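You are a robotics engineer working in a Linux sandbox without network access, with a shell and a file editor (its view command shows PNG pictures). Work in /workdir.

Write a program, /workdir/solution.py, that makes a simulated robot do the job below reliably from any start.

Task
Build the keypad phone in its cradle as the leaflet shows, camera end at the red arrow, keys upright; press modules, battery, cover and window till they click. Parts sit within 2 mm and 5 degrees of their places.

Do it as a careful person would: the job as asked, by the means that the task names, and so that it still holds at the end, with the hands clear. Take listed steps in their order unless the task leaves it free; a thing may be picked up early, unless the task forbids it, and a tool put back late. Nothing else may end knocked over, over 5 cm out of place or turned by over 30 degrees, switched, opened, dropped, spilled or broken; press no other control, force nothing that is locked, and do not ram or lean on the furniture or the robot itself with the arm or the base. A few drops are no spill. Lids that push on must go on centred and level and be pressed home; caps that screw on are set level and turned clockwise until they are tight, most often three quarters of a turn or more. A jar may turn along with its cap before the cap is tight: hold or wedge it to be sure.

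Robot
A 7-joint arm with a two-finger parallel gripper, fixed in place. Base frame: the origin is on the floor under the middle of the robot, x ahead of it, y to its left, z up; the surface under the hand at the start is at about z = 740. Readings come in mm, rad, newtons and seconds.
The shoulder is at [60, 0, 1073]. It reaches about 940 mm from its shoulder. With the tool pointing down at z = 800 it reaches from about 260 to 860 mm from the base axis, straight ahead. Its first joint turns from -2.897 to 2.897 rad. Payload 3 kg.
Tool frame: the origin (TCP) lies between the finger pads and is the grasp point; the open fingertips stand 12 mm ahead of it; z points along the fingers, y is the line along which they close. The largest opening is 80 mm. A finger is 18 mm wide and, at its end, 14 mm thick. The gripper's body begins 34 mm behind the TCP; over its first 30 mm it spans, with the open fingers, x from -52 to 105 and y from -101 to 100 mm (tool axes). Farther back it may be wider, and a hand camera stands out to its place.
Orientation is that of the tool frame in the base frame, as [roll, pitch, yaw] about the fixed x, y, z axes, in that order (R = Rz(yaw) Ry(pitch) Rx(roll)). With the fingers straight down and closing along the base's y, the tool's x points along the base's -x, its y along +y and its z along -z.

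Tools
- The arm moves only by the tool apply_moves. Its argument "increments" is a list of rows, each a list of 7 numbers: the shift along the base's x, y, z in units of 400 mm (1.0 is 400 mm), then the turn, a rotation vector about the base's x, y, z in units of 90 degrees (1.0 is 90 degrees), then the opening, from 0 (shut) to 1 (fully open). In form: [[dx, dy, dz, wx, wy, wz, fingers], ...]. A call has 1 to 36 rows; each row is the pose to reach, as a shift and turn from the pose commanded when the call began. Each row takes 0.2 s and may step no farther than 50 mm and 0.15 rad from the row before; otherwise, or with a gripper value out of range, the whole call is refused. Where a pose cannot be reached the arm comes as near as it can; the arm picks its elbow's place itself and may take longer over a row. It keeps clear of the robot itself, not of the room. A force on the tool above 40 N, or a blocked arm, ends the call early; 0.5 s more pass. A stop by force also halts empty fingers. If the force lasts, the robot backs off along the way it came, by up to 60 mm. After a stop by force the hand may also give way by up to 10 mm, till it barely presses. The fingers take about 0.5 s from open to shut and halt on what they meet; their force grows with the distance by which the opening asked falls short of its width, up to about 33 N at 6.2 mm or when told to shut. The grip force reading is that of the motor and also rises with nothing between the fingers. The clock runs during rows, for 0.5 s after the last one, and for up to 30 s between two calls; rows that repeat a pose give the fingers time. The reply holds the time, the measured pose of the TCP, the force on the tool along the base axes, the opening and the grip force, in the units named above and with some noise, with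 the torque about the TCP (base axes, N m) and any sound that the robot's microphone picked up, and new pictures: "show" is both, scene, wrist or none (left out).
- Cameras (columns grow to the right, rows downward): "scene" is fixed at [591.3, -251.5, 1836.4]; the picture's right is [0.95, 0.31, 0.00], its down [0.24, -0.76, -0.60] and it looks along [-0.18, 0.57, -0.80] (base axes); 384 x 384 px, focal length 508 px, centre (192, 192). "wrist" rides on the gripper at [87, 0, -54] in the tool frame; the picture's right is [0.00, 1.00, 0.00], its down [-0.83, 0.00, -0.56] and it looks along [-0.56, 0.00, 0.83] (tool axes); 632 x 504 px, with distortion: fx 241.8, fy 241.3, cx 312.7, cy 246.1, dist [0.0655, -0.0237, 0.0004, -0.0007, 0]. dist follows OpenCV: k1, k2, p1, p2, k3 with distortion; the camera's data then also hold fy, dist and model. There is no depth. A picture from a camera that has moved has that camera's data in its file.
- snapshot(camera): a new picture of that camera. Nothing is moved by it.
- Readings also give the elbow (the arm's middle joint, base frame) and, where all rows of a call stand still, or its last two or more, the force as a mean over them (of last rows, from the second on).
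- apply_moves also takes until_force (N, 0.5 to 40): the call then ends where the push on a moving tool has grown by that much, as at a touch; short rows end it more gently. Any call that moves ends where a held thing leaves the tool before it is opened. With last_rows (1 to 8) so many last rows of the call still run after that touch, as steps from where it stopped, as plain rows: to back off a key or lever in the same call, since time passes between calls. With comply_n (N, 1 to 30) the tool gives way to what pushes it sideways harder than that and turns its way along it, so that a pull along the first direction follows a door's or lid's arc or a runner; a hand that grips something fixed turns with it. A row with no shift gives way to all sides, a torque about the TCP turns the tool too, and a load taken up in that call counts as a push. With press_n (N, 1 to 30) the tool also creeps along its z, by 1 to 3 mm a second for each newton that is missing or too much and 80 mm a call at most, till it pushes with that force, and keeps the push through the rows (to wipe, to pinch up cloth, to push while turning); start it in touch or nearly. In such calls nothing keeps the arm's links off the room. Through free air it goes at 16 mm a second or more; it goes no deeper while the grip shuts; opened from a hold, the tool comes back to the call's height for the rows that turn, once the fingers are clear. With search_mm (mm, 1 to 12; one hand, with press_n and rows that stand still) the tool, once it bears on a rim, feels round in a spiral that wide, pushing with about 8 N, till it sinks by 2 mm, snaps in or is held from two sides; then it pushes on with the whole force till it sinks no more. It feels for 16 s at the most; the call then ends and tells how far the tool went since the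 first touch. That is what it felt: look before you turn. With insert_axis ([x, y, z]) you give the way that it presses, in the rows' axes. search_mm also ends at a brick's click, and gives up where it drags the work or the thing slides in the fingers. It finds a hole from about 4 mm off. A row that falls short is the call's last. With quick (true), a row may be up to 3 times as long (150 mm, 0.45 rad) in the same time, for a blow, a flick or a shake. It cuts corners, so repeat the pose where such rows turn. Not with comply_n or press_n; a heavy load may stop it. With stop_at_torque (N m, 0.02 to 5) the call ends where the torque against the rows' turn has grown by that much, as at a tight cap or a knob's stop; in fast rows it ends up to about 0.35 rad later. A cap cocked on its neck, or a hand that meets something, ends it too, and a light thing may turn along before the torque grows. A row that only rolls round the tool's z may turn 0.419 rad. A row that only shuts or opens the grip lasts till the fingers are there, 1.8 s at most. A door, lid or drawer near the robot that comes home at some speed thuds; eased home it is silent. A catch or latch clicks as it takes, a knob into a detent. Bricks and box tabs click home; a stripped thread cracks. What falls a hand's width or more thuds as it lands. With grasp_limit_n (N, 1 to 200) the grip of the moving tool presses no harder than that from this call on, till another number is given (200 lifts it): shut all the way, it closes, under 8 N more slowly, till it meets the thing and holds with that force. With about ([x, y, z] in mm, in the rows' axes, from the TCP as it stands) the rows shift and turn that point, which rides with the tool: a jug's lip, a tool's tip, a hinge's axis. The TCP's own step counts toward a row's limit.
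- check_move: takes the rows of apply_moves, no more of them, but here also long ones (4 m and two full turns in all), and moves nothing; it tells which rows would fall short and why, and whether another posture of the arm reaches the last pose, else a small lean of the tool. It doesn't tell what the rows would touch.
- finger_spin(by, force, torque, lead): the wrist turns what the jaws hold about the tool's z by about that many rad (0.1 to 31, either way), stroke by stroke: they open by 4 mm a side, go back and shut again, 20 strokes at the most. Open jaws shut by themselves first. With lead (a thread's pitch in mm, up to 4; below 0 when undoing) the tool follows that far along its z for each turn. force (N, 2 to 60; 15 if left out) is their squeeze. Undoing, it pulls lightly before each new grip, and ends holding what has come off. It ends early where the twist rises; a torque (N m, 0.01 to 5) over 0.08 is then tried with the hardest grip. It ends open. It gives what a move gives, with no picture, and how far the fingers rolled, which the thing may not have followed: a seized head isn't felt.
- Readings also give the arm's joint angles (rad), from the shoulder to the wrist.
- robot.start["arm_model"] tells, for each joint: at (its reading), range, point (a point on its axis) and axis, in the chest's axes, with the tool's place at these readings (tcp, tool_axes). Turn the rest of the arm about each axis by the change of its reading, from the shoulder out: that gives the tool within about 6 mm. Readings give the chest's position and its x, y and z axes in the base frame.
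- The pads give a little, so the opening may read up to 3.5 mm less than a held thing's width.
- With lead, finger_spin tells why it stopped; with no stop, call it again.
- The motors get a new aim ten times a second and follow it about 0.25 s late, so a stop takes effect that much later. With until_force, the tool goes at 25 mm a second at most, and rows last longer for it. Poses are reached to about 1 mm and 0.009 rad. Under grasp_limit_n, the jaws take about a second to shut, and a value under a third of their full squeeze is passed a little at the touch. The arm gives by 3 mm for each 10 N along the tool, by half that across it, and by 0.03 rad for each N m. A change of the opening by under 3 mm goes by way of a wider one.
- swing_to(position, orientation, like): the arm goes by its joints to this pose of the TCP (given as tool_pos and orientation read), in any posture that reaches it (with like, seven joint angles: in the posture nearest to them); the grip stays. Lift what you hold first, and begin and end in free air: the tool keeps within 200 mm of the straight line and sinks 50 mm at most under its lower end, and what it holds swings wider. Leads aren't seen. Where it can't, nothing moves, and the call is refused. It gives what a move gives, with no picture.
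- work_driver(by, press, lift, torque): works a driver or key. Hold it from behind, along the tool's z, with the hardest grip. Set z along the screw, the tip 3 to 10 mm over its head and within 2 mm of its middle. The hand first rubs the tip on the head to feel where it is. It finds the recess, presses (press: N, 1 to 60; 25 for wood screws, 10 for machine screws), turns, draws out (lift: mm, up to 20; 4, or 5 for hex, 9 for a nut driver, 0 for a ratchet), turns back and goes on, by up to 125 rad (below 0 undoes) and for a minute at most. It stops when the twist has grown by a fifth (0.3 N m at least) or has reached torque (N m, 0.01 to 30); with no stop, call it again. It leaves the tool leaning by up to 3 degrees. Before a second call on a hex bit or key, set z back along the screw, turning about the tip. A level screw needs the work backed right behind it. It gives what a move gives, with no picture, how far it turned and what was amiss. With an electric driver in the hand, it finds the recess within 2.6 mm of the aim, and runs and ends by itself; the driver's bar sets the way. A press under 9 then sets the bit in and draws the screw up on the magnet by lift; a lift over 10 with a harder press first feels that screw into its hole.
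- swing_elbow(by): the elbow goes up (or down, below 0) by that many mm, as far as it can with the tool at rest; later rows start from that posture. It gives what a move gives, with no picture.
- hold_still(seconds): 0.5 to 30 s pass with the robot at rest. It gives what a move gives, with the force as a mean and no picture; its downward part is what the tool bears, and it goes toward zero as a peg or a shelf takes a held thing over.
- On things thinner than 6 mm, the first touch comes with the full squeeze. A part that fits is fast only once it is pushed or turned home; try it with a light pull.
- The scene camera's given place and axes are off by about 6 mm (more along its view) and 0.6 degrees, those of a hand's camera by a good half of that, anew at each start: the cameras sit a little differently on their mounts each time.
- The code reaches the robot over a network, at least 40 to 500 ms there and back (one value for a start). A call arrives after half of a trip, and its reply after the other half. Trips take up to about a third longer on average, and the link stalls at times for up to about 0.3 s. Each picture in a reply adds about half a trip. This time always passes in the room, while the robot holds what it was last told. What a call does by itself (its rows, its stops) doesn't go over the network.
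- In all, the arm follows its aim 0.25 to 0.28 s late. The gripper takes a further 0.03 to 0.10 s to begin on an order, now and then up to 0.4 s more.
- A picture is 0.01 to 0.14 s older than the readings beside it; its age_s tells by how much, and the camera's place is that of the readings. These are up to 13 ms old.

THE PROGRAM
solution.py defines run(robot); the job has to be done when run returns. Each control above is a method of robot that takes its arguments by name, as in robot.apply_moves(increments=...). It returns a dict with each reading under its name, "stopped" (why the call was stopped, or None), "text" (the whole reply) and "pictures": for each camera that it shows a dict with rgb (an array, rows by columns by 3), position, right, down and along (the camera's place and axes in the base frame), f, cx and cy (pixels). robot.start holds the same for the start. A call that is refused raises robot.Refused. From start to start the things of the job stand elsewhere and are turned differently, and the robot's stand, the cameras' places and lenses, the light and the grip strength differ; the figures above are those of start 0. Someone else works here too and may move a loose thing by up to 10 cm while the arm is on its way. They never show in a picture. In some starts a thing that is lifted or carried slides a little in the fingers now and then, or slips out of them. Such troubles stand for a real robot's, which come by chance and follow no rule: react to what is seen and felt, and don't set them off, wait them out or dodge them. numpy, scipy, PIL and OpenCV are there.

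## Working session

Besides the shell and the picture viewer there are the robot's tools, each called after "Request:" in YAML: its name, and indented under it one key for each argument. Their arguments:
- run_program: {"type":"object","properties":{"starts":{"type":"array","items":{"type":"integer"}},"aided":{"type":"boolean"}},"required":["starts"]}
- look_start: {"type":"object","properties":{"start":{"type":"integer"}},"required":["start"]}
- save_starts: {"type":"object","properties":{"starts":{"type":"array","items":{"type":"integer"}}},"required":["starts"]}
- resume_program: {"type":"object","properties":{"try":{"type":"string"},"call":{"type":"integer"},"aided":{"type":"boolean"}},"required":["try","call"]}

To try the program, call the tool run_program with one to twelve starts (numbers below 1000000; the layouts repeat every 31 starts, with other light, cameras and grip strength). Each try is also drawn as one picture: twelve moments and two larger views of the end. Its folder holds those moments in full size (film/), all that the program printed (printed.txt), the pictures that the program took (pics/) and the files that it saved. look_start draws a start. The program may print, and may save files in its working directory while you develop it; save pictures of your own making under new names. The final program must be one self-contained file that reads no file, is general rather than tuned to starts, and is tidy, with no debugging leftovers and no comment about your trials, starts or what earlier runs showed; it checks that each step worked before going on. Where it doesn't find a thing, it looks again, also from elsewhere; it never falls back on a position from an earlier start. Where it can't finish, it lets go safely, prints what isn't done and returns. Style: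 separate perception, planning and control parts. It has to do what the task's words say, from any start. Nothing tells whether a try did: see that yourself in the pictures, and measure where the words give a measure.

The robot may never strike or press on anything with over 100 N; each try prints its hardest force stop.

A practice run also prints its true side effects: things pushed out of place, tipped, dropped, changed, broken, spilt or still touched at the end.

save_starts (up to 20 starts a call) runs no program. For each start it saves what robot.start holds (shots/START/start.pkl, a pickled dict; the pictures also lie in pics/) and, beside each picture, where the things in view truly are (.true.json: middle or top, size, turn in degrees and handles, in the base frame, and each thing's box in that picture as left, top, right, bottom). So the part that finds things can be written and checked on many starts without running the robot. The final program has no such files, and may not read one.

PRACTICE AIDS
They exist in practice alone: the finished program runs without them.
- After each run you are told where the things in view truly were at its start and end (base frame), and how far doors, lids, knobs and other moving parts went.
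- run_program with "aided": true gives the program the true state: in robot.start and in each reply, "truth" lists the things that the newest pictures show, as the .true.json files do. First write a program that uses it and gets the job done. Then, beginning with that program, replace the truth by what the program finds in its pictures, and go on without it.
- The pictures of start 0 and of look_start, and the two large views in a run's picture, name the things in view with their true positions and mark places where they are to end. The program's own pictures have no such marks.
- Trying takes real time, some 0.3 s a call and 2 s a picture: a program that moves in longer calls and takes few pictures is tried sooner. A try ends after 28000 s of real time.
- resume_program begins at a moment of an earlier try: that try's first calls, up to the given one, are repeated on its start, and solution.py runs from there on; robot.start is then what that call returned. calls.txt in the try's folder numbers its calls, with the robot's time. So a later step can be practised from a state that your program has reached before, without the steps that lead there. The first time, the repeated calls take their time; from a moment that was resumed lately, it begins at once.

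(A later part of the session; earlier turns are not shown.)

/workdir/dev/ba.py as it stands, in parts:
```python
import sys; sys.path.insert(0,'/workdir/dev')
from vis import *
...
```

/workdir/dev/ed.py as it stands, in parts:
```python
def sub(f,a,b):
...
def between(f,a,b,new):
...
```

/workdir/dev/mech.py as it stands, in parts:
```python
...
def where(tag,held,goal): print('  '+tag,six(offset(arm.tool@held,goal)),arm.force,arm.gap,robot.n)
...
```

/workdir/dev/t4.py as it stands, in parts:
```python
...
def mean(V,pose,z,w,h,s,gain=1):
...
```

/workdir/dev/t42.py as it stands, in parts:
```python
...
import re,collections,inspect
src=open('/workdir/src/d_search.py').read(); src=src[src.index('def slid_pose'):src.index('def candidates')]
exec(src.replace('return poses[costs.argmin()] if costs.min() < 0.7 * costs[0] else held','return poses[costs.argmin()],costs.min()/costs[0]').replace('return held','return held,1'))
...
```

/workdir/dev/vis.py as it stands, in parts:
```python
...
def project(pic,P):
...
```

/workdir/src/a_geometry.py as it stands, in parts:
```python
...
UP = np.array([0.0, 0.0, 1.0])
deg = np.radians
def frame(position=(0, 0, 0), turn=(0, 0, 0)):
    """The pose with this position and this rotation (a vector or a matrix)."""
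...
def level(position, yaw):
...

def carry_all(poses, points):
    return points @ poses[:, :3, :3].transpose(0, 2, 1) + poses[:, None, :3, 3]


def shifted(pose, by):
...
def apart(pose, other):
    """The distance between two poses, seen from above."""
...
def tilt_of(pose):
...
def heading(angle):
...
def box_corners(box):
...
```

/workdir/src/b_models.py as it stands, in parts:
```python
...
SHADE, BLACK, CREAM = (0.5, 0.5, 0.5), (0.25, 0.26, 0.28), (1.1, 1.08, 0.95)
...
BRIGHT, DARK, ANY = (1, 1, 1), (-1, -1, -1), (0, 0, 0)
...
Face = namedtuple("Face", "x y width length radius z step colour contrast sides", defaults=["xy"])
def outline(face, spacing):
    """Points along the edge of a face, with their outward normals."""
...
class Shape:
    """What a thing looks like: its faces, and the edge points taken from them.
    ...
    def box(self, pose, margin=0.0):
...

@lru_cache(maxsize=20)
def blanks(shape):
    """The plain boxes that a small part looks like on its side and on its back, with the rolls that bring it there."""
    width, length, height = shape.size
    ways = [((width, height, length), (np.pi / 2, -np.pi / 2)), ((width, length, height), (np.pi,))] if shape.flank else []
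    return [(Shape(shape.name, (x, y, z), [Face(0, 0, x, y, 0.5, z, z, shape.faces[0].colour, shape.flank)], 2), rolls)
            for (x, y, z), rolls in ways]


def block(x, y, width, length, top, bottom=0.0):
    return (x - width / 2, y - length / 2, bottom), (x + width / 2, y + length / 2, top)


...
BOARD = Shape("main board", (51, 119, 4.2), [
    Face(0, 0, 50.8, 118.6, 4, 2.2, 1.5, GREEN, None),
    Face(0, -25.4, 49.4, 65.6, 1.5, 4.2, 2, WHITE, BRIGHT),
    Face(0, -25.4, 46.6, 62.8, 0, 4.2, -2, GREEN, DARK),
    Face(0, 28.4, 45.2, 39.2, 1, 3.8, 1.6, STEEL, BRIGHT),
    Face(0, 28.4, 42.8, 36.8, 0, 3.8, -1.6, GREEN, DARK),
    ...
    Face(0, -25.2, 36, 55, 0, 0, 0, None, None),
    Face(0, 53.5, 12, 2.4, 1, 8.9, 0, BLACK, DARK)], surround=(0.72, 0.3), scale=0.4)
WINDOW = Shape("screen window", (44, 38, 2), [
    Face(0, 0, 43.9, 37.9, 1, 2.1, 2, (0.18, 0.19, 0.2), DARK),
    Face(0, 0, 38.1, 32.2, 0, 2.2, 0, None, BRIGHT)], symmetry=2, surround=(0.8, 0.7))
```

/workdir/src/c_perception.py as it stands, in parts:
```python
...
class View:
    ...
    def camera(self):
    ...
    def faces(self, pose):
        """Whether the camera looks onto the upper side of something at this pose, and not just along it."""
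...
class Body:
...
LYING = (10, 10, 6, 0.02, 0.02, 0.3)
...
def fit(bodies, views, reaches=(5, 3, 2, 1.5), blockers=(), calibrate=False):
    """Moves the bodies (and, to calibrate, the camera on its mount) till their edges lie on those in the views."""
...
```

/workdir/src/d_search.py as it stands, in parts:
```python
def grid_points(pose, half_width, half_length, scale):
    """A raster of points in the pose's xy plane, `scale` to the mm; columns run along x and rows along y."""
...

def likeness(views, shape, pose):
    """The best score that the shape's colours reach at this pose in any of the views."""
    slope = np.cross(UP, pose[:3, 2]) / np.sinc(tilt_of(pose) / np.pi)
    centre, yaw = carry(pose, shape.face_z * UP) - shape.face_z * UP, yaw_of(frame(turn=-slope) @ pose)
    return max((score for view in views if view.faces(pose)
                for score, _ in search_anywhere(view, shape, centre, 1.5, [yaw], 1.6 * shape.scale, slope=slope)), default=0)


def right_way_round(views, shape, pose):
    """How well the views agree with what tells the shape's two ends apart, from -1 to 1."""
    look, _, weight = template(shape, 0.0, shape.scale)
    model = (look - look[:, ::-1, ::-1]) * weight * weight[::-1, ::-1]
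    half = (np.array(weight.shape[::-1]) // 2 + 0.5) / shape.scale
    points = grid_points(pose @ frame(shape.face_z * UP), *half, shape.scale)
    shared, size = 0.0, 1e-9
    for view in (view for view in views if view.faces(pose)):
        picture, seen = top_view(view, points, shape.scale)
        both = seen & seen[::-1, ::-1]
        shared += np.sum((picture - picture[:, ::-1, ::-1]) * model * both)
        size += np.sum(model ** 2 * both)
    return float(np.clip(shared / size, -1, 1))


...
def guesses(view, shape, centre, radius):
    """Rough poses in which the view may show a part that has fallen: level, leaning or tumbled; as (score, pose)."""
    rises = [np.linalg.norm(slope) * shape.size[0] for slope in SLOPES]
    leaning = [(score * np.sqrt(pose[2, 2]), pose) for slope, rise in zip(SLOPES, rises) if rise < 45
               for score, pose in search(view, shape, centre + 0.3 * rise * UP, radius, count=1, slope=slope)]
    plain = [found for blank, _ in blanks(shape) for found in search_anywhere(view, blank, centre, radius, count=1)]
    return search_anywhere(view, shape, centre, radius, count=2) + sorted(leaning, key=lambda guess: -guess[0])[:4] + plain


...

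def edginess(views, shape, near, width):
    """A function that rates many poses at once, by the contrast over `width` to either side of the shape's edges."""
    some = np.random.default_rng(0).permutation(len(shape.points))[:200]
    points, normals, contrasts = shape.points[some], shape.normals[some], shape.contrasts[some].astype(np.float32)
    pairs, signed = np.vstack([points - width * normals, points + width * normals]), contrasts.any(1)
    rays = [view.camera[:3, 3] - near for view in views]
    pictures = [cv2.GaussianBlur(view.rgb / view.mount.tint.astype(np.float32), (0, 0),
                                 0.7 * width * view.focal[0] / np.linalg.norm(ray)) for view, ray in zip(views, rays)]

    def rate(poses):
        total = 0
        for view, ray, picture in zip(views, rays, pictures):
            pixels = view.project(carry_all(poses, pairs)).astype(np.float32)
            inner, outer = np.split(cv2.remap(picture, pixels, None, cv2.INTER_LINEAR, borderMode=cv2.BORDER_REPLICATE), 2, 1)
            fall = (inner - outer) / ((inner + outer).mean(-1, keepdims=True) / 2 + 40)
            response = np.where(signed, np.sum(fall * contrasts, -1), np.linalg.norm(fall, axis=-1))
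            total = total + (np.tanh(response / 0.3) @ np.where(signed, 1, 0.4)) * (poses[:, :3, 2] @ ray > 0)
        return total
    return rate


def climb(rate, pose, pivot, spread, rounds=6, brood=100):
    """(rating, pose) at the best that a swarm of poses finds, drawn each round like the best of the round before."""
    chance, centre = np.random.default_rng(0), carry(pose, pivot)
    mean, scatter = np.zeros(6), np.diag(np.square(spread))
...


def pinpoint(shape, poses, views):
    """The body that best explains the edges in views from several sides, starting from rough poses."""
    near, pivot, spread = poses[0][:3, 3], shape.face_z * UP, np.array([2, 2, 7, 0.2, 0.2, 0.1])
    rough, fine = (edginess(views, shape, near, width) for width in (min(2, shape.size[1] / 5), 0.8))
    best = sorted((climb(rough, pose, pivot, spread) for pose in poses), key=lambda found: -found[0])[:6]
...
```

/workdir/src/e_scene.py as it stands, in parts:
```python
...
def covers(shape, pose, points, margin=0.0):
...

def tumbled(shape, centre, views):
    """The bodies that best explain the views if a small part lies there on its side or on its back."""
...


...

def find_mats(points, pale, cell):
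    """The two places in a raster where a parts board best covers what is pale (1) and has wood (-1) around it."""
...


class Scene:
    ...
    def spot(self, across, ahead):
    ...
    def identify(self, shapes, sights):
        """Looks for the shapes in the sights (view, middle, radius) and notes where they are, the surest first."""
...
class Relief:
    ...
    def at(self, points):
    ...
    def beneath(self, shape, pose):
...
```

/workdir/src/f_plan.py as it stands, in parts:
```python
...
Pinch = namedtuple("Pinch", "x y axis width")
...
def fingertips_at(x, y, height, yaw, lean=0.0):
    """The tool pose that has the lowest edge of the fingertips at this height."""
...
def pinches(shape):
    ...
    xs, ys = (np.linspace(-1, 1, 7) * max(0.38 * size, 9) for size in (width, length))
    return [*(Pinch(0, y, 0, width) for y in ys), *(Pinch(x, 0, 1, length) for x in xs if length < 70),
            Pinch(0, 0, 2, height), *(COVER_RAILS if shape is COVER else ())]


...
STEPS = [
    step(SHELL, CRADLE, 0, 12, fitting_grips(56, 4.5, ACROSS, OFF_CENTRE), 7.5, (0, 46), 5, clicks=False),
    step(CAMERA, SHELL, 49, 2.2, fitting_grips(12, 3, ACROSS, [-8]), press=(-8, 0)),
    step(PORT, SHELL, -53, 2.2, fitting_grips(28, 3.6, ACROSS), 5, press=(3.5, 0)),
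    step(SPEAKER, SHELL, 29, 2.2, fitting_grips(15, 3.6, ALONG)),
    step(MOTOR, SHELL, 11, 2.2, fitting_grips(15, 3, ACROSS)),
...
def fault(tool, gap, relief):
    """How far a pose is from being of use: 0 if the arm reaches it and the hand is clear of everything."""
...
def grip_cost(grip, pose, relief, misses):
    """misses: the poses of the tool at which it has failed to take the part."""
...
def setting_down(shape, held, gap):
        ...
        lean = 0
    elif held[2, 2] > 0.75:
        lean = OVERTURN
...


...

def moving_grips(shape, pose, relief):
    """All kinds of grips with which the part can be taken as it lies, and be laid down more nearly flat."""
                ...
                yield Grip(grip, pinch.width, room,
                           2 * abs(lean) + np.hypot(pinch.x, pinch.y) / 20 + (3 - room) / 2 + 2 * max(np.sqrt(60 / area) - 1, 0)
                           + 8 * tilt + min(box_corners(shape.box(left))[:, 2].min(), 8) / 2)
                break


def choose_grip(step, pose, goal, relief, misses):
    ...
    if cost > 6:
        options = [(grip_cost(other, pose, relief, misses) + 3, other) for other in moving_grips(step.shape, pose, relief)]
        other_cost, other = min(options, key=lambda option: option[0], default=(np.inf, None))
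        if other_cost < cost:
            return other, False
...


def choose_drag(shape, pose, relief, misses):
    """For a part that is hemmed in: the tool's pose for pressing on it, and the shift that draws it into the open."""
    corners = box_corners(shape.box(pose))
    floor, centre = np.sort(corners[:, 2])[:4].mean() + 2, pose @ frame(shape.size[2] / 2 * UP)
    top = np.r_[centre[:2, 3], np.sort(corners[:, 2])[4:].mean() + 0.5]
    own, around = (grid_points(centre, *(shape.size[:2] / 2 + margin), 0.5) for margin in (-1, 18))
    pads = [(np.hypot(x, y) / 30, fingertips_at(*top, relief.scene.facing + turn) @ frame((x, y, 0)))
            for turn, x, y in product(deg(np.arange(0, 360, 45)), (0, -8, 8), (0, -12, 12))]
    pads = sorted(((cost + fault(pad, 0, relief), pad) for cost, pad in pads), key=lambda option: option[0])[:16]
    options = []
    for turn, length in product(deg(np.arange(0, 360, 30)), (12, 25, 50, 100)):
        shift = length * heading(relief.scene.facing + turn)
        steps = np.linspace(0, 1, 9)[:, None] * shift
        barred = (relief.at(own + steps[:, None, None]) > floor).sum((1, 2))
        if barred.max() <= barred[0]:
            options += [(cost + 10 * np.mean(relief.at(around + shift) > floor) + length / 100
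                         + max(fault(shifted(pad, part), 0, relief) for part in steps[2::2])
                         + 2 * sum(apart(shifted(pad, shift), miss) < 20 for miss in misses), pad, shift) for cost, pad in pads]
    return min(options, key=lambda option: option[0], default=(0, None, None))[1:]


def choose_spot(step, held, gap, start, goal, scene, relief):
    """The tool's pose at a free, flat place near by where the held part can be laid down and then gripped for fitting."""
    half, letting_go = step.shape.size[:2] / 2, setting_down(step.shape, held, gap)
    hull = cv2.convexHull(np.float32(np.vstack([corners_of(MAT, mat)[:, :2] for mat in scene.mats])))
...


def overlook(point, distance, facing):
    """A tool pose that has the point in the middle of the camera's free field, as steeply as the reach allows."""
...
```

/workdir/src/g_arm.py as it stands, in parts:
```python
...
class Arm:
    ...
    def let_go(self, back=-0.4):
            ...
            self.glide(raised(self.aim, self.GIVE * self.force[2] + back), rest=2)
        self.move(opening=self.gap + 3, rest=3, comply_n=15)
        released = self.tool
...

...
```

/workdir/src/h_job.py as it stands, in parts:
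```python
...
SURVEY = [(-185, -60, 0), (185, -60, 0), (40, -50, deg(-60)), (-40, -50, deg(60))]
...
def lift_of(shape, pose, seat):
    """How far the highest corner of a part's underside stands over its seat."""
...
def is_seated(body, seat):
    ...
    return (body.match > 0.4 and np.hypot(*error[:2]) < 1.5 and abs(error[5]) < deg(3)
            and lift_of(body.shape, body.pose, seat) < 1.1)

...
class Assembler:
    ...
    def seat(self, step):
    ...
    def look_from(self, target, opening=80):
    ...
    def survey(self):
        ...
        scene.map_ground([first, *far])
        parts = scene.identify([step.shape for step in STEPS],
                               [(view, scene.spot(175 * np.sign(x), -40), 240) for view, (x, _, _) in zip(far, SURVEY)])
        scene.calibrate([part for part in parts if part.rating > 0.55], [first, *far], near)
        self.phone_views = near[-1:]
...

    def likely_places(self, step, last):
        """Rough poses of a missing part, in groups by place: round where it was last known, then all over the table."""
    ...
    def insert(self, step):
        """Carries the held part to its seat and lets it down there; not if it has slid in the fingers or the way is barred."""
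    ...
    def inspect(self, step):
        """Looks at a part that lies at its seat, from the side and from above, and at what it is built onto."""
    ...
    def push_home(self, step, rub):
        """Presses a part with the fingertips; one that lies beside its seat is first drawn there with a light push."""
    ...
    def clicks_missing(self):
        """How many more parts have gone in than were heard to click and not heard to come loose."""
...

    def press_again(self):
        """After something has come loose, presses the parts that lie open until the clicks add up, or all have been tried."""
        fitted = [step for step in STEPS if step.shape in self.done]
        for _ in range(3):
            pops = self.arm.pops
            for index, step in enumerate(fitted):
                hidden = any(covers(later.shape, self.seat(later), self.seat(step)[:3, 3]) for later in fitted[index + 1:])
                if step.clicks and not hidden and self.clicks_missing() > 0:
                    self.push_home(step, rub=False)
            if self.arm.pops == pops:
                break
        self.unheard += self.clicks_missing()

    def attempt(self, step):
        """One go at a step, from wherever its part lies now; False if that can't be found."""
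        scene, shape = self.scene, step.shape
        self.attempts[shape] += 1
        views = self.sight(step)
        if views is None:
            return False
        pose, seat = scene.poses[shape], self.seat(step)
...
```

```bash
cd /workdir; grep -c "held thing left" runs/02[0-5]*/log.txt | grep -v ":0" | tr '\n' ' '; cp -r src /tmp/src_025; cat > /tmp/e.py <<'EOF'
import sys; sys.path.insert(0,'/workdir/dev')
from ed import *
P='src/f_plan.py'; J='src/h_job.py'; S='src/d_search.py'; E='src/e_scene.py'; M='src/b_models.py'
sub('src/g_arm.py','rest=3, comply_n=15)','rest=3)')
# --- small parts as solid boxes
between(S,'def likeness(','def right_way_round','')
sub(S,'def climb(','''@lru_cache(maxsize=10)
def skin(shape):
    """A small part as a box about its middle: points on its faces with their normals and colours,
    and points on its edges with the sum of the normals of the two faces that meet there."""
    half, mark = shape.size / 2, shape.faces[1]
    points = np.stack(np.meshgrid(*(np.linspace(-h, h, int(2.2 * np.sqrt(h)) + 3) for h in half)), -1).reshape(-1, 3)
    normals = np.sign(points) * (np.abs(points) > half - 1e-6)
    on_face, on_edge = (np.abs(normals).sum(1) == count for count in (1, 2))
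    marked = (np.abs(points[:, :2]) <= (mark.width / 2, mark.length / 2)).all(1) & (points[:, 2] > 0)
    colours = np.where(marked[:, None], mark.colour, shape.faces[0].colour)
    return points[on_face], normals[on_face], colours[on_face], points[on_edge], normals[on_edge]


def solidity(views, shape, near, width):
    """A function that rates many poses of a small part at once, from 0 to 1: by its colours on the faces
    that each view would show, and by the contrast over `width` to either side of its outline."""
    points, normals, colours, edges, corners = skin(shape)
    pictures = [blurred(view, near, 0.4 * width) / view.white for view in views]

    def rate(poses):
        poses, alike, distinct = poses @ frame(shape.size[2] / 2 * UP), 0, 0
        for view, picture in zip(views, pictures):
            rays = unit(np.einsum("pi,pij->pj", view.camera[:3, 3] - poses[:, :3, 3], poses[:, :3, :3]))
            across = np.cross(1 - np.abs(corners), rays[:, None])
            across = width * unit(across * np.sum(across * corners, -1, keepdims=True))
            face, inner, outer = (colours_at(picture, view.project(carry_all(poses, some)))
                                  for some in (points, edges - across, edges + across))
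            shaded = colours * np.clip(np.sum(face * colours, -1) / np.sum(colours ** 2, -1), 0.3, 1.4)[..., None]
            error = np.linalg.norm(face - shaded, axis=-1) / (np.linalg.norm(shaded, axis=-1) + 0.3)
            alike += np.average(np.exp(-(error / 0.17) ** 2), 1, np.maximum(rays @ normals.T, 0))
            contrast = np.linalg.norm(inner - outer, axis=-1) / ((inner + outer).mean(-1) / 2 + 0.2)
            distinct += np.average(np.tanh(contrast / 0.4), 1, np.sum(corners * rays[:, None] > 0, -1) == 1)
        return alike / len(views) * np.sqrt(distinct / len(views))
    return rate


def climb(''')
sub(S,'def edginess(','''def blurred(view, near, by):
    """The white-balanced picture, blurred by so many mm at the distance of a point."""
    pixels = by * view.focal[0] / np.linalg.norm(view.camera[:3, 3] - near)
    return cv2.GaussianBlur(view.rgb / view.mount.tint.astype(np.float32), (0, 0), pixels)


def colours_at(picture, pixels):
    return cv2.remap(picture, pixels.astype(np.float32), None, cv2.INTER_LINEAR, borderMode=cv2.BORDER_REPLICATE)


def edginess(''')
between(S,'    pictures = [cv2.GaussianBlur(view.rgb','    def rate(poses):','''    pictures = [blurred(view, near, 0.7 * width) for view in views]

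''')
sub(S,'''            pixels = view.project(carry_all(poses, pairs)).astype(np.float32)
            inner, outer = np.split(cv2.remap(picture, pixels, None, cv2.INTER_LINEAR, borderMode=cv2.BORDER_REPLICATE), 2, 1)
''','''            inner, outer = np.split(colours_at(picture, view.project(carry_all(poses, pairs))), 2, 1)
''')
sub(S,"(edginess(views, shape, near, width) for width in (min(2, shape.size[1] / 5), 0.8))","(edginess(views, shape, near, width) for width in (2, 0.8))")
sub('src/a_geometry.py','def carry_all(','''def unit(vectors):
    return vectors / np.maximum(np.linalg.norm(vectors, axis=-1, keepdims=True), 1e-9)


def carry_all(''')
between(E,'def tumbled(','def find_mats(','''ROLLS = deg([(0, 0, 0), (90, 0, 0), (180, 0, 0), (-90, 0, 0)])
UPENDINGS = deg([(0, 90, 0), (0, -90, 0), (0, 0, 90)])


def tumbled(shape, poses, views):
    """The body that best explains the views if a small part lies at about one of the poses, on any of its faces."""
    pivot, spread = shape.size[2] / 2 * UP, np.array([1.5, 1.5, 4, 0.3, 0.2, 0.15])
    rough, fine = (solidity(views, shape, poses[0][:3, 3], width) for width in (1.5, 0.7))

    def best(rate, poses, turns, *how):
        return max((climb(rate, pose @ frame(pivot, turn) @ frame(-pivot), pivot, *how) for pose in poses for turn in turns),
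                   key=lambda found: found[0])

    _, pose = best(rough, poses, ROLLS[:2], spread, 4, 64)
    _, pose = best(fine, [pose], [*ROLLS, *UPENDINGS], spread / 2, 4, 64)
    rating, pose = best(fine, [pose], ROLLS, spread / 3, 5, 64)
    body = Body(shape, pose, (0.5, 0.5, 0.5, 0.1, 0.05, 0.05))
    body.rating = rating
    return fit([body], views, (2, 1.5))[0] if tilt_of(pose) < 0.5 else body


def examine(shape, poses, views, relief):
    """The part as it may lie at a place, however it has fallen, from close views of that place from several sides."""
    centre = np.r_[poses[0][:2, 3], max(np.median(relief.beneath(shape, poses[0])), relief.scene.table + 8)]
    closer = [pose for _, pose in sorted(guesses(views[0], shape, centre, 18), key=lambda guess: -guess[0])]
    if shape.flank:
        body = tumbled(shape, poses[:2] + closer[:5], views)
        body.rating *= box_corners(shape.box(body.pose))[:, 2].min() > relief.beneath(shape, body.pose).min() - 3.6
        return body
    body = pinpoint(shape, poses + closer, views)
    if shape.legend:
        way = right_way_round(views, shape, body.pose)
        body.pose, body.match = body.pose @ level((0, 0, 0), np.pi * (way < 0)), body.match * min(0.5 + 1.5 * abs(way), 1)
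    elif body.match < 0.8:
        body = pinpoint(shape, [body.pose, body.pose @ level((0, 0, 0), np.pi)], views)
    body.rating = body.match
    return body


''')
between(M,'@lru_cache(maxsize=20)\ndef blanks','def block(','''@lru_cache(maxsize=20)
def blanks(shape):
    """The plain boxes that a small part looks like from above when it lies on its side or on its back."""
    width, length, height = shape.size
    sizes = [(width, height, length), (width, length, height)] if shape.flank else []
    return [Shape(shape.name, (x, y, z), [Face(0, 0, x, y, 0.5, z, z, shape.faces[0].colour, ANY)], 2) for x, y, z in sizes]


''')
sub(S,'for blank, _ in blanks(shape)','for blank in blanks(shape)')
# --- the cover is open
sub(M,'''8.9, 0, BLACK, DARK)], surround=(0.72, 0.3), scale=0.4)''','''8.9, 0, BLACK, DARK)],
    blocks=[block(0, -59.2, 56, 5.6, 8.8, 7.5), block(0, 9.1, 56, 6, 8.8, 7.5), block(0, 53.45, 56, 17.1, 8.8, 7.5),
            *[piece for side in (-1, 1)
              for piece in (block(24.8 * side, 0, 6.4, 124, 8.8, 7.5), block(23.65 * side, 28.5, 8.7, 33, 8.8, 7.5))]],
    surround=(0.72, 0.3), scale=0.4)''')
# --- planning
sub(P,'held[2, 2] > 0.75:','held[2, 2] > 0.6:')
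sub(P,'def moving_grips(shape, pose, relief):','def moving_grips(shape, pose, relief, caution):')
sub(P,'''+ (3 - room) / 2 + 2 * max(np.sqrt(60 / area) - 1, 0)
                           + 8 * tilt''','''+ (3 - room) / 2 + caution * max(50 / area - 1, 0)
                           + 8 * tilt''')
sub(P,'''        options = [(grip_cost(other, pose, relief, misses) + 3, other) for other in moving_grips(step.shape, pose, relief)]
''','''        options = [(grip_cost(other, pose, relief, misses) + 3, other)
                   for other in moving_grips(step.shape, pose, relief, 1 + 2 * len(misses))]
''')
sub(P,'''    return [*(Pinch(0, y, 0, width) for y in ys),''','''    ys = ys[ys < 3] if shape is BOARD else ys       # beyond its key frame the board is too thin to hold
    return [*(Pinch(0, y, 0, width) for y in ys),''')
between(P,'def choose_drag(','def choose_spot(','''def choose_drag(shape, pose, relief, misses):
    """For a part that is hemmed in: the tool's pose for pressing on it, and the shift that draws it into the open."""
    centre, half = pose @ frame(shape.size[2] / 2 * UP), shape.size[np.abs(pose[2, :3]).argmax()] / 2
    floor, facing = centre[2, 3] - half + 2, relief.scene.facing
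    own, around = (grid_points(centre, *(shape.size[:2] / 2 + margin), 0.5) for margin in (-1, 18))
    pads = [(np.hypot(x, y) / 30, fingertips_at(*centre[:2, 3], centre[2, 3] + half + 0.5, facing + turn) @ frame((x, y, 0)))
            for turn, x, y in product(deg(np.arange(0, 360, 45)), (0, -8, 8), (0, -12, 12))]
    pads = [(cost, pad) for cost, pad in pads if fault(pad, 0, relief) < 2]
    options = []
    for turn, length in product(deg(np.arange(0, 360, 30)), (15, 30, 50, 100)):
        shift = length * heading(facing + turn)
        stages = np.linspace(0, 1, 9)[:, None] * shift
        barred = np.maximum(relief.at(own + stages[:, None, None]) - floor, 0).sum((1, 2))
        if barred.max() <= barred[0] + 1:
            effort = 10 * np.mean(relief.at(around + 0.6 * shift) > floor) + length / 100
            options += [(cost + effort + 2 * sum(apart(shifted(pad, shift), miss) < 20 for miss in misses), pad, stages)
                        for cost, pad in pads]
    for _, pad, stages in sorted(options, key=lambda option: option[0]):
        if all(fault(shifted(pad, stage), 0, relief) < 2 for stage in stages):
            return pad, stages[-1]
    return None, None


''')
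# --- the job
sub(J,'''    def likely_places(''','''    def look_round(self, busy):
        """Brings the places of the parts that wait for their turn up to date, since someone may have moved one."""
        scene = self.scene
        views = [self.look_from(overlook(scene.spot(x, y), 295, scene.facing + turn)) for x, y, turn in SURVEY[:2]]
        waiting = [step.shape for step in STEPS if step.shape not in self.done and step.shape is not busy]
        for shape in (shape for shape in waiting if shape in scene.poses):
            if fit([Body(shape, scene.poses[shape], LYING)], views, (3, 2, 1.5))[0].match < 0.5:
                del scene.poses[shape]
        scene.identify([shape for shape in waiting if shape not in scene.poses], self.sights(views))

    def sights(self, views):
        return [(view, self.scene.spot(175 * np.sign(x), -40), 240) for view, (x, _, _) in zip(views, SURVEY)]

    def likely_places(''')
sub(J,'''        parts = scene.identify([step.shape for step in STEPS],
                               [(view, scene.spot(175 * np.sign(x), -40), 240) for view, (x, _, _) in zip(far, SURVEY)])
''','''        parts = scene.identify([step.shape for step in STEPS], self.sights(far))
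''')
sub(J,'''        self.attempts[shape] += 1
''','''        self.attempts[shape] += 1
        if self.attempts[shape] % 4 == 2:
            self.look_round(shape)
''')
between(J,'    def press_again(self):','    def attempt(self, step):','''    def press_again(self):
        """After something has come loose, presses the parts that lie open until the clicks add up.
        If they don't, a part that is seen to be out of its seat has to be fitted again."""
        fitted = [step for step in STEPS if step.shape in self.done]
        exposed = [step for index, step in enumerate(fitted) if step.clicks and not any(
            covers(later.shape, self.seat(later), self.seat(step)[:3, 3]) for later in fitted[index + 1:])]
        for _ in range(3):
            pops = self.arm.pops
            for step in exposed:
                if self.clicks_missing() > 0:
                    self.push_home(step, rub=False)
            if self.arm.pops == pops:
                break
        for step in exposed:
            if self.clicks_missing() > 0 and not is_seated(self.inspect(step)[0], self.seat(step)):
                self.done.remove(step.shape)
                self.snaps_at_grasp[step.shape] = self.arm.snaps
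        self.unheard += self.clicks_missing()

''')
sub(J,'''            and lift_of(body.shape, body.pose, seat) < 1.1)''','''            and (error[2] if body.shape.flank else lift_of(body.shape, body.pose, seat)) < 1.1)''')
EOF
python3 /tmp/e.py; grep -n "flank" src/*.py | cut -c1-140
```

```text
runs/020_start11/log.txt:1 runs/020_start12/log.txt:4 runs/020_start16/log.txt:1 runs/020_start17/log.txt:4 runs/020_start18/log.txt:1 runs/020_start19/log.txt:1 runs/020_start20/log.txt:4 runs/021_start22/log.txt:1 runs/021_start23/log.txt:1 runs/021_start25/log.txt:1 runs/021_start26/log.txt:3 runs/021_start27/log.txt:1 runs/021_start28/log.txt:2 runs/021_start30/log.txt:2 runs/022_start44/log.txt:1 runs/022_start46/log.txt:1 runs/022_start48/log.txt:1 runs/022_start50/log.txt:1 runs/023_start13/log.txt:3 runs/023_start20/log.txt:2 runs/023_start22/log.txt:4 runs/024_start2/log.txt:2 runs/024_start3/log.txt:1 runs/024_start5/log.txt:1 runs/024_start6/log.txt:4 runs/025_start7/log.txt:3 runs/025_start8/log.txt:2 runs/025_start9/log.txt:3 src/b_models.py:46:    flank: the contrast of its plain sides, if it is so small that it may come to lie on one."""
src/b_models.py:48:    def __init__(self, name, size, faces, symmetry=1, blocks=(), surround=(0.85, 0.2), scale=None, legend=(), flank=None)
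src/b_models.py:50:        self.blocks, self.surround, self.legend, self.flank = blocks, surround, legend, flank
src/b_models.py:84:    sizes = [(width, height, length), (width, length, height)] if shape.flank else []
src/b_models.py:116:    Face(0, 0, 8, 8, 0, 5.55, 0, ORANGE, WARMER)], symmetry=4, flank=ANY)
src/b_models.py:119:    Face(0, 0, 9, 9, 0, 5.3, 0, PALE, LESS_RED, "x")], symmetry=2, flank=REDDER)
src/b_models.py:122:    Face(0, 0, 20.2, 10.7, 3.5, 5.45, 0, (0.72, 0.72, 0.74), BRIGHT)], symmetry=2, flank=DARK)
src/b_models.py:125:    Face(0, 0, 11, 4.4, 1, 5.2, 0, (0.9, 0.9, 0.9), BLUER)], symmetry=2, flank=YELLOWER)
src/b_models.py:143:    Face(0, 0, 10.9, 2.8, 1, 5.65, 0, BLACK, BLUER)], symmetry=2, flank=REDDER)
src/e_scene.py:81:    if shape.flank:
src/e_scene.py:225:        if tilt_of(pose) < (0.14 if shape.flank else 0.035):
src/h_job.py:25:            and (error[2] if body.shape.flank else lift_of(body.shape, body.pose, seat)) < 1.1)
```

```bash
cd /workdir; ls; wc -l src/*.py; cat build.sh stress.sh; nproc; free -g
```

```text
build.sh
dev
pics
runs
shots
solution.py
src
start0
stress.sh
view
  133 src/a_geometry.py
  169 src/b_models.py
  212 src/c_perception.py
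  266 src/d_search.py
  257 src/e_scene.py
  300 src/f_plan.py
  137 src/g_arm.py
  431 src/h_job.py
 1905 total
cd /workdir; cat src/*.py dev/debug.py dev/trace.py > solution.py; cd /tmp && python -c "
import sys; sys.path.insert(0,'/workdir'); sys.dont_write_bytecode=True; import solution"
cd /workdir; sh build.sh; echo "DROP_RATE,TUMBLE_RATE=$1,$2" >> solution.py; cat dev/stress.py >> solution.py
2
               total        used        free      shared  buff/cache   available
Mem:               3           0           3           0           0           3
Swap:              0           0           0
```

```bash
cd /workdir; cat src/a_geometry.py src/b_models.py
```

```text
"""Assembles the keypad phone in its cradle, in the order of the leaflet.

Parts: geometry helpers, shape models, perception, planning, control, and the job itself.
Lengths are in mm, angles in rad; poses are 4 x 4 matrices in the base frame.
"""
from collections import Counter, namedtuple
from copy import copy
from functools import lru_cache
from itertools import product

import cv2
import numpy as np
from scipy.spatial.transform import Rotation

# ======================================================================================
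# Geometry
# ======================================================================================

UP = np.array([0.0, 0.0, 1.0])
deg = np.radians


def frame(position=(0, 0, 0), turn=(0, 0, 0)):
    """The pose with this position and this rotation (a vector or a matrix)."""
    turn = np.asarray(turn, float)
    pose = np.eye(4)
    pose[:3, :3] = turn if turn.ndim == 2 else cv2.Rodrigues(turn)[0]
    pose[:3, 3] = position
    return pose


def level(position, yaw):
    return frame(position, (0, 0, yaw))


def downward(position, yaw, lean=0.0):
    """A tool pose with the fingers down and the tool's x at this yaw, then leaned about the closing axis."""
    return level(position, yaw) @ frame(turn=(np.pi, 0, 0)) @ frame(turn=(0, lean, 0))


def inverse(pose):
    return frame(-pose[:3, :3].T @ pose[:3, 3], pose[:3, :3].T)


def carry(pose, points):
    return np.asarray(points, float) @ pose[:3, :3].T + pose[:3, 3]


def unit(vectors):
    return vectors / np.maximum(np.linalg.norm(vectors, axis=-1, keepdims=True), 1e-9)


def carry_all(poses, points):
    return points @ poses[:, :3, :3].transpose(0, 2, 1) + poses[:, None, :3, 3]


def shifted(pose, by):
    return frame(pose[:3, 3] + by, pose[:3, :3])


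def raised(pose, by):
    return shifted(pose, by * UP)


def turn_of(matrix):
    return Rotation.from_matrix(matrix[:3, :3]).as_rotvec()


def offset(pose, reference):
    """Shift and turn of a pose from a reference, in the reference's axes."""
    relative = inverse(reference) @ pose
    return np.r_[relative[:3, 3], turn_of(relative)]


def yaw_of(pose):
    return np.arctan2(pose[1, 0], pose[0, 0])


def flattened(pose, height):
    return level((*pose[:2, 3], height), yaw_of(pose))


def apart(pose, other):
    """The distance between two poses, seen from above."""
    return np.hypot(*(pose - other)[:2, 3])


def tilt_of(pose):
    return np.arccos(np.clip(pose[2, 2], -1, 1))


def wrap(angle):
    return (angle + np.pi) % (2 * np.pi) - np.pi


def heading(angle):
    return np.array([np.cos(angle), np.sin(angle), 0.0])


def bearing(point):
    return np.arctan2(point[1], point[0])


def interpolate(waypoints, step, turn):
    """Poses along the straight lines between the waypoints, at most `step` and `turn` apart, without the first."""
    poses = []
    for here, there in zip(waypoints, waypoints[1:]):
        shift, spin = there[:3, 3] - here[:3, 3], turn_of(there[:3, :3] @ here[:3, :3].T)
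        count = max(1, int(np.ceil(max(np.linalg.norm(shift) / step, np.linalg.norm(spin) / turn))))
        poses += [frame(here[:3, 3] + shift * k, frame(turn=spin * k)[:3, :3] @ here[:3, :3])
                  for k in np.arange(1, count + 1) / count]
    return poses


Box = namedtuple("Box", "pose low high")


def box_corners(box):
    return carry(box.pose, [[x, y, z] for x in (box.low[0], box.high[0])
                            for y in (box.low[1], box.high[1]) for z in (box.low[2], box.high[2])])


def hidden_by(box, eye, points):
    """Which of the points the box hides from the eye."""
    back = inverse(box.pose)
    start = carry(back, eye)
    ray = carry(back, points) - start
    ray = np.where(np.abs(ray) < 1e-9, 1e-9, ray)
    a, b = (np.asarray(box.low) - start) / ray, (np.asarray(box.high) - start) / ray
    enter, leave = np.minimum(a, b).max(-1), np.maximum(a, b).min(-1)
    return (enter < leave) & (enter < 0.998) & (leave > 0)


# ======================================================================================
# Shape models
# ======================================================================================
# A part's frame lies in the middle of its underside, with y towards the phone's camera end.

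WHITE, PALE, STEEL = (1.2, 1.2, 1.2), (1.0, 1.0, 1.0), (0.8, 0.8, 0.82)
SHADE, BLACK, CREAM = (0.5, 0.5, 0.5), (0.25, 0.26, 0.28), (1.1, 1.08, 0.95)
RED, GREEN, BLUE = (0.95, 0.2, 0.2), (0.24, 0.49, 0.3), (0.19, 0.26, 0.5)
ORANGE, YELLOW, PINK = (0.92, 0.5, 0.14), (1.05, 0.85, 0.08), (0.8, 0.52, 0.62)

BRIGHT, DARK, ANY = (1, 1, 1), (-1, -1, -1), (0, 0, 0)
REDDER, GREENER, BLUER = (2, -1, -1), (-1, 2, -1), (-1, 0, 1)
WARMER, YELLOWER, LESS_RED = (1, 0, -1), (1, 1, -2), (-2, 1, 1)

# A rounded rectangle seen from above.  z: height of its upper edge; step: how far it stands
# above (+) or lies below (-) what is around it; contrast: how its colour differs from that
# (None: no usable edge); colour: relative to the parts boards' grey (None: see-through);
# sides: which of its sides show as edges.
Face = namedtuple("Face", "x y width length radius z step colour contrast sides", defaults=["xy"])


def outline(face, spacing):
    """Points along the edge of a face, with their outward normals."""
    a, b, r = face.width / 2, face.length / 2, face.radius
    points, normals = [], []
    for nx, ny, half, out in ((1, 0, b, a), (-1, 0, b, a), (0, 1, a, b), (0, -1, a, b)):
        span = half - max(r, 0.7)
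        count = int(np.ceil(2 * span / spacing)) if span > 0.2 and "yx"[nx != 0] in face.sides else 0
        for i in range(count):
            along = span * ((2 * i + 1) / count - 1)
            points.append((nx * out + abs(ny) * along, ny * out + abs(nx) * along))
            normals.append((nx, ny))
    arcs = int(r * np.pi / 2 / spacing + 0.5) if r >= 2 else 0
    for i in range(4 * arcs):
        n = heading((i + 0.5) * np.pi / 2 / arcs)[:2]
        points.append(np.sign(n) * (a - r, b - r) + r * n)
        normals.append(n)
    return np.reshape(points, (-1, 2)) + (face.x, face.y), np.reshape(normals, (-1, 2))


class Shape:
    """What a thing looks like: its faces, and the edge points taken from them.

    blocks: the boxes of which it is made, if one is too rough; surround: the usual brightness around it
    and how much that counts; scale: points to the mm with which to search for it; legend: its print;
    flank: the contrast of its plain sides, if it is so small that it may come to lie on one."""

    def __init__(self, name, size, faces, symmetry=1, blocks=(), surround=(0.85, 0.2), scale=None, legend=(), flank=None):
        self.name, self.size, self.faces, self.symmetry = name, np.array(size, float), faces, symmetry
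        self.blocks, self.surround, self.legend, self.flank = blocks, surround, legend, flank
        self.scale = scale or float(np.clip(22 / np.sqrt(size[0] * size[1]), 0.3, 0.8))
        spacing = float(np.clip(max(size) / 40, 1.0, 2.5))
        rows = []
        for index, face in enumerate(faces):
            if face.contrast is not None:
                for p, n in zip(*outline(face, spacing)):
                    rows.append([*p, face.z, *n, 0, face.step, *face.contrast, index])
        rows = np.array(rows, float)
        self.points, self.normals, self.steps = rows[:, :3], rows[:, 3:6], rows[:, 6]
        self.contrasts = rows[:, 7:10] / np.maximum(np.linalg.norm(rows[:, 7:10], axis=1), 1e-9)[:, None]
        self.face_of = rows[:, 10].astype(int)
        self.face_z = float(np.median(self.points[:, 2]))

    def box(self, pose, margin=0.0):
        half = self.size[:2] / 2 + margin
        return Box(pose, (*-half, 0.0), (*half, self.size[2]))

    def boxes(self, pose):
        return [Box(pose, *block) for block in self.blocks] or [self.box(pose)]


@lru_cache(maxsize=40)
def on_dark(shape):
    """The shape as it is searched for on the wood or in the shell, rather than on a parts board."""
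    other = copy(shape)
    other.surround = 0.35, shape.surround[1]
    return other


@lru_cache(maxsize=20)
def blanks(shape):
    """The plain boxes that a small part looks like from above when it lies on its side or on its back."""
    width, length, height = shape.size
    sizes = [(width, height, length), (width, length, height)] if shape.flank else []
    return [Shape(shape.name, (x, y, z), [Face(0, 0, x, y, 0.5, z, z, shape.faces[0].colour, ANY)], 2) for x, y, z in sizes]


def block(x, y, width, length, top, bottom=0.0):
    return (x - width / 2, y - length / 2, bottom), (x + width / 2, y + length / 2, top)


def pocket(y, width, length):
    return Face(0, y, width + 0.55, length + 0.55, 0, 4.5, -1.8, (0.2, 0.2, 0.22), WARMER)


CRADLE = Shape("cradle", (84, 164, 18), [
    Face(0, 0, 84, 164, 4, 12, 12, CREAM, BRIGHT),
    Face(0, 73, 8, 6, 2, 12, 0, RED, None),
    Face(0, 55.5, 42, 4, 0, 12, 0, (1.0, 0.65, 0.6), None)],
    blocks=[block(0, 0, 84, 164, 11.9),
            *[piece for x in (-1, 1) for y in (-1, 1)
              for piece in (block(31 * x, 57 * y, 5.2, 22, 18), block(24.3 * x, 65.2 * y, 18.6, 5.6, 18))]],
    surround=(0.5, 1.0))
MAT = Shape("parts board", (220, 300, 5), [Face(0, 0, 220, 300, 8, 5, 5, PALE, BLUER)], symmetry=2)
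SHELL = Shape("back shell", (56, 124, 9.5), [
    Face(0, 0, 55.9, 123.9, 7, 9.5, 8, BLUE, BLUER),
    pocket(49, 12, 12), pocket(29, 26, 15), pocket(11, 15, 8), pocket(-21, 34, 46), pocket(-53, 28, 9)],
    blocks=[block(0, 0, 56, 124, 4.4, 1.5),
            *[piece for side in (-1, 1)
              for piece in (block(27 * side, 0, 2, 124, 9.5, 1.5), block(0, 61 * side, 56, 2, 9.5, 1.5),
                            block(20 * side, 53, 2.4, 2.4, 13), block(20 * side, 53, 5, 5, 7.3),
                            block(23 * side, -55, 5, 5, 7.3))]],
    surround=(0.55, 0.2))
CAMERA = Shape("camera", (12, 12, 5), [
    Face(0, 0, 11.7, 11.7, 0.5, 5.3, 5, STEEL, BRIGHT),
    Face(0, 0, 8, 8, 0, 5.55, 0, ORANGE, WARMER)], symmetry=4, flank=ANY)
PORT = Shape("charging port", (28, 9, 5), [
    Face(0, 0, 27.8, 8.9, 0.5, 4.9, 5, RED, ANY),
    Face(0, 0, 9, 9, 0, 5.3, 0, PALE, LESS_RED, "x")], symmetry=2, flank=REDDER)
SPEAKER = Shape("loudspeaker", (26, 15, 5), [
    Face(0, 0, 25.8, 14.85, 2, 5.2, 5, BLACK, ANY),
    Face(0, 0, 20.2, 10.7, 3.5, 5.45, 0, (0.72, 0.72, 0.74), BRIGHT)], symmetry=2, flank=DARK)
MOTOR = Shape("vibration motor", (15, 8, 5), [
    Face(0, 0, 14.75, 7.9, 1, 5.1, 5, YELLOW, ANY),
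    Face(0, 0, 11, 4.4, 1, 5.2, 0, (0.9, 0.9, 0.9), BLUER)], symmetry=2, flank=YELLOWER)
BATTERY = Shape("battery", (34, 46, 5), [
    Face(0, 0, 34, 46, 0.5, 5.6, 5, WHITE, ANY),
    Face(0, 20, 34, 6, 0, 5.7, 0, BLACK, DARK),
    *[Face(x, 20.6, 3.3, 4.1, 0, 5.7, 0, (1.1, 0.8, 0.3), WARMER) for x in (-6, 0, 6)],
    Face(0, -14, 23, 7, 0, 5, 0, (0.75, 0.75, 0.75), None)])
BOARD = Shape("main board", (51, 119, 4.2), [
    Face(0, 0, 50.8, 118.6, 4, 2.2, 1.5, GREEN, None),
    Face(0, -25.4, 49.4, 65.6, 1.5, 4.2, 2, WHITE, BRIGHT),
    Face(0, -25.4, 46.6, 62.8, 0, 4.2, -2, GREEN, DARK),
    Face(0, 28.4, 45.2, 39.2, 1, 3.8, 1.6, STEEL, BRIGHT),
    Face(0, 28.4, 42.8, 36.8, 0, 3.8, -1.6, GREEN, DARK),
    *[Face(x, y, 5, 5, 2.5, 2.4, 0, PALE, None) for x in (-14, 0, 14) for y in (-2, -17, -28, -39, -50)]])
DISPLAY = Shape("display", (42, 36, 6), [
    Face(0, 0, 41.8, 35.8, 0.5, 5.9, 6, PALE, ANY),
    Face(0, 0, 38, 32, 0, 6.15, 0, BLACK, DARK)], symmetry=2)
EARPIECE = Shape("earpiece", (16, 6, 5), [
    Face(0, 0, 16, 6, 1, 5.4, 5, (1.0, 0.42, 0.14), ANY),
    Face(0, 0, 10.9, 2.8, 1, 5.65, 0, BLACK, BLUER)], symmetry=2, flank=REDDER)
CALL_KEYS = Shape("call keypad", (46, 16, 9), [
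    Face(0, 0, 44, 16, 1, 8, 8, BLACK, None),
    Face(-14, 0, 13, 13.8, 2, 8.85, 0, (0.3, 0.75, 0.38), GREENER),
    Face(0, 0, 13, 13.8, 2, 8.85, 0, (0.9, 0.9, 0.92), BRIGHT),
    Face(14, 0, 13, 13.8, 2, 8.85, 0, RED, REDDER)])
KEYS = [(x, y) for y in (16.5, 5.5, -5.5, -16.5) for x in (-14, 0, 14)]
NUMBER_KEYS = Shape("number keypad", (46, 45, 9), [
    Face(0, 0, 42, 44, 1, 8, 8, BLACK, None),
    *[Face(x, y, 12.9, 9.8, 2, 9, 0, (1.1, 1.1, 1.1), BRIGHT) for x, y in KEYS]],
    scale=0.8, legend=[((x, y + (2.3 if sign == "*" else 0.3)), sign) for (x, y), sign in zip(KEYS, "123456789*0+")])
COVER = Shape("front cover", (56, 124, 9), [
    Face(0, 0, 56, 124, 7, 8.9, 8.9, (0.9, 0.92, 0.98), ANY),
    Face(0, 28.5, 38.6, 32.8, 0, 8.9, -1.5, SHADE, DARK),
    Face(0, 28.5, 31, 25, 0, 0, 0, None, None),
    Face(0, -25.2, 43.2, 62.5, 0, 8.9, -1.5, SHADE, DARK),
    Face(0, -25.2, 36, 55, 0, 0, 0, None, None),
    Face(0, 53.5, 12, 2.4, 1, 8.9, 0, BLACK, DARK)],
    blocks=[block(0, -59.2, 56, 5.6, 8.8, 7.5), block(0, 9.1, 56, 6, 8.8, 7.5), block(0, 53.45, 56, 17.1, 8.8, 7.5),
            *[piece for side in (-1, 1)
              for piece in (block(24.8 * side, 0, 6.4, 124, 8.8, 7.5), block(23.65 * side, 28.5, 8.7, 33, 8.8, 7.5))]],
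    surround=(0.72, 0.3), scale=0.4)
WINDOW = Shape("screen window", (44, 38, 2), [
    Face(0, 0, 43.9, 37.9, 1, 2.1, 2, (0.18, 0.19, 0.2), DARK),
    Face(0, 0, 38.1, 32.2, 0, 2.2, 0, None, BRIGHT)], symmetry=2, surround=(0.8, 0.7))
```

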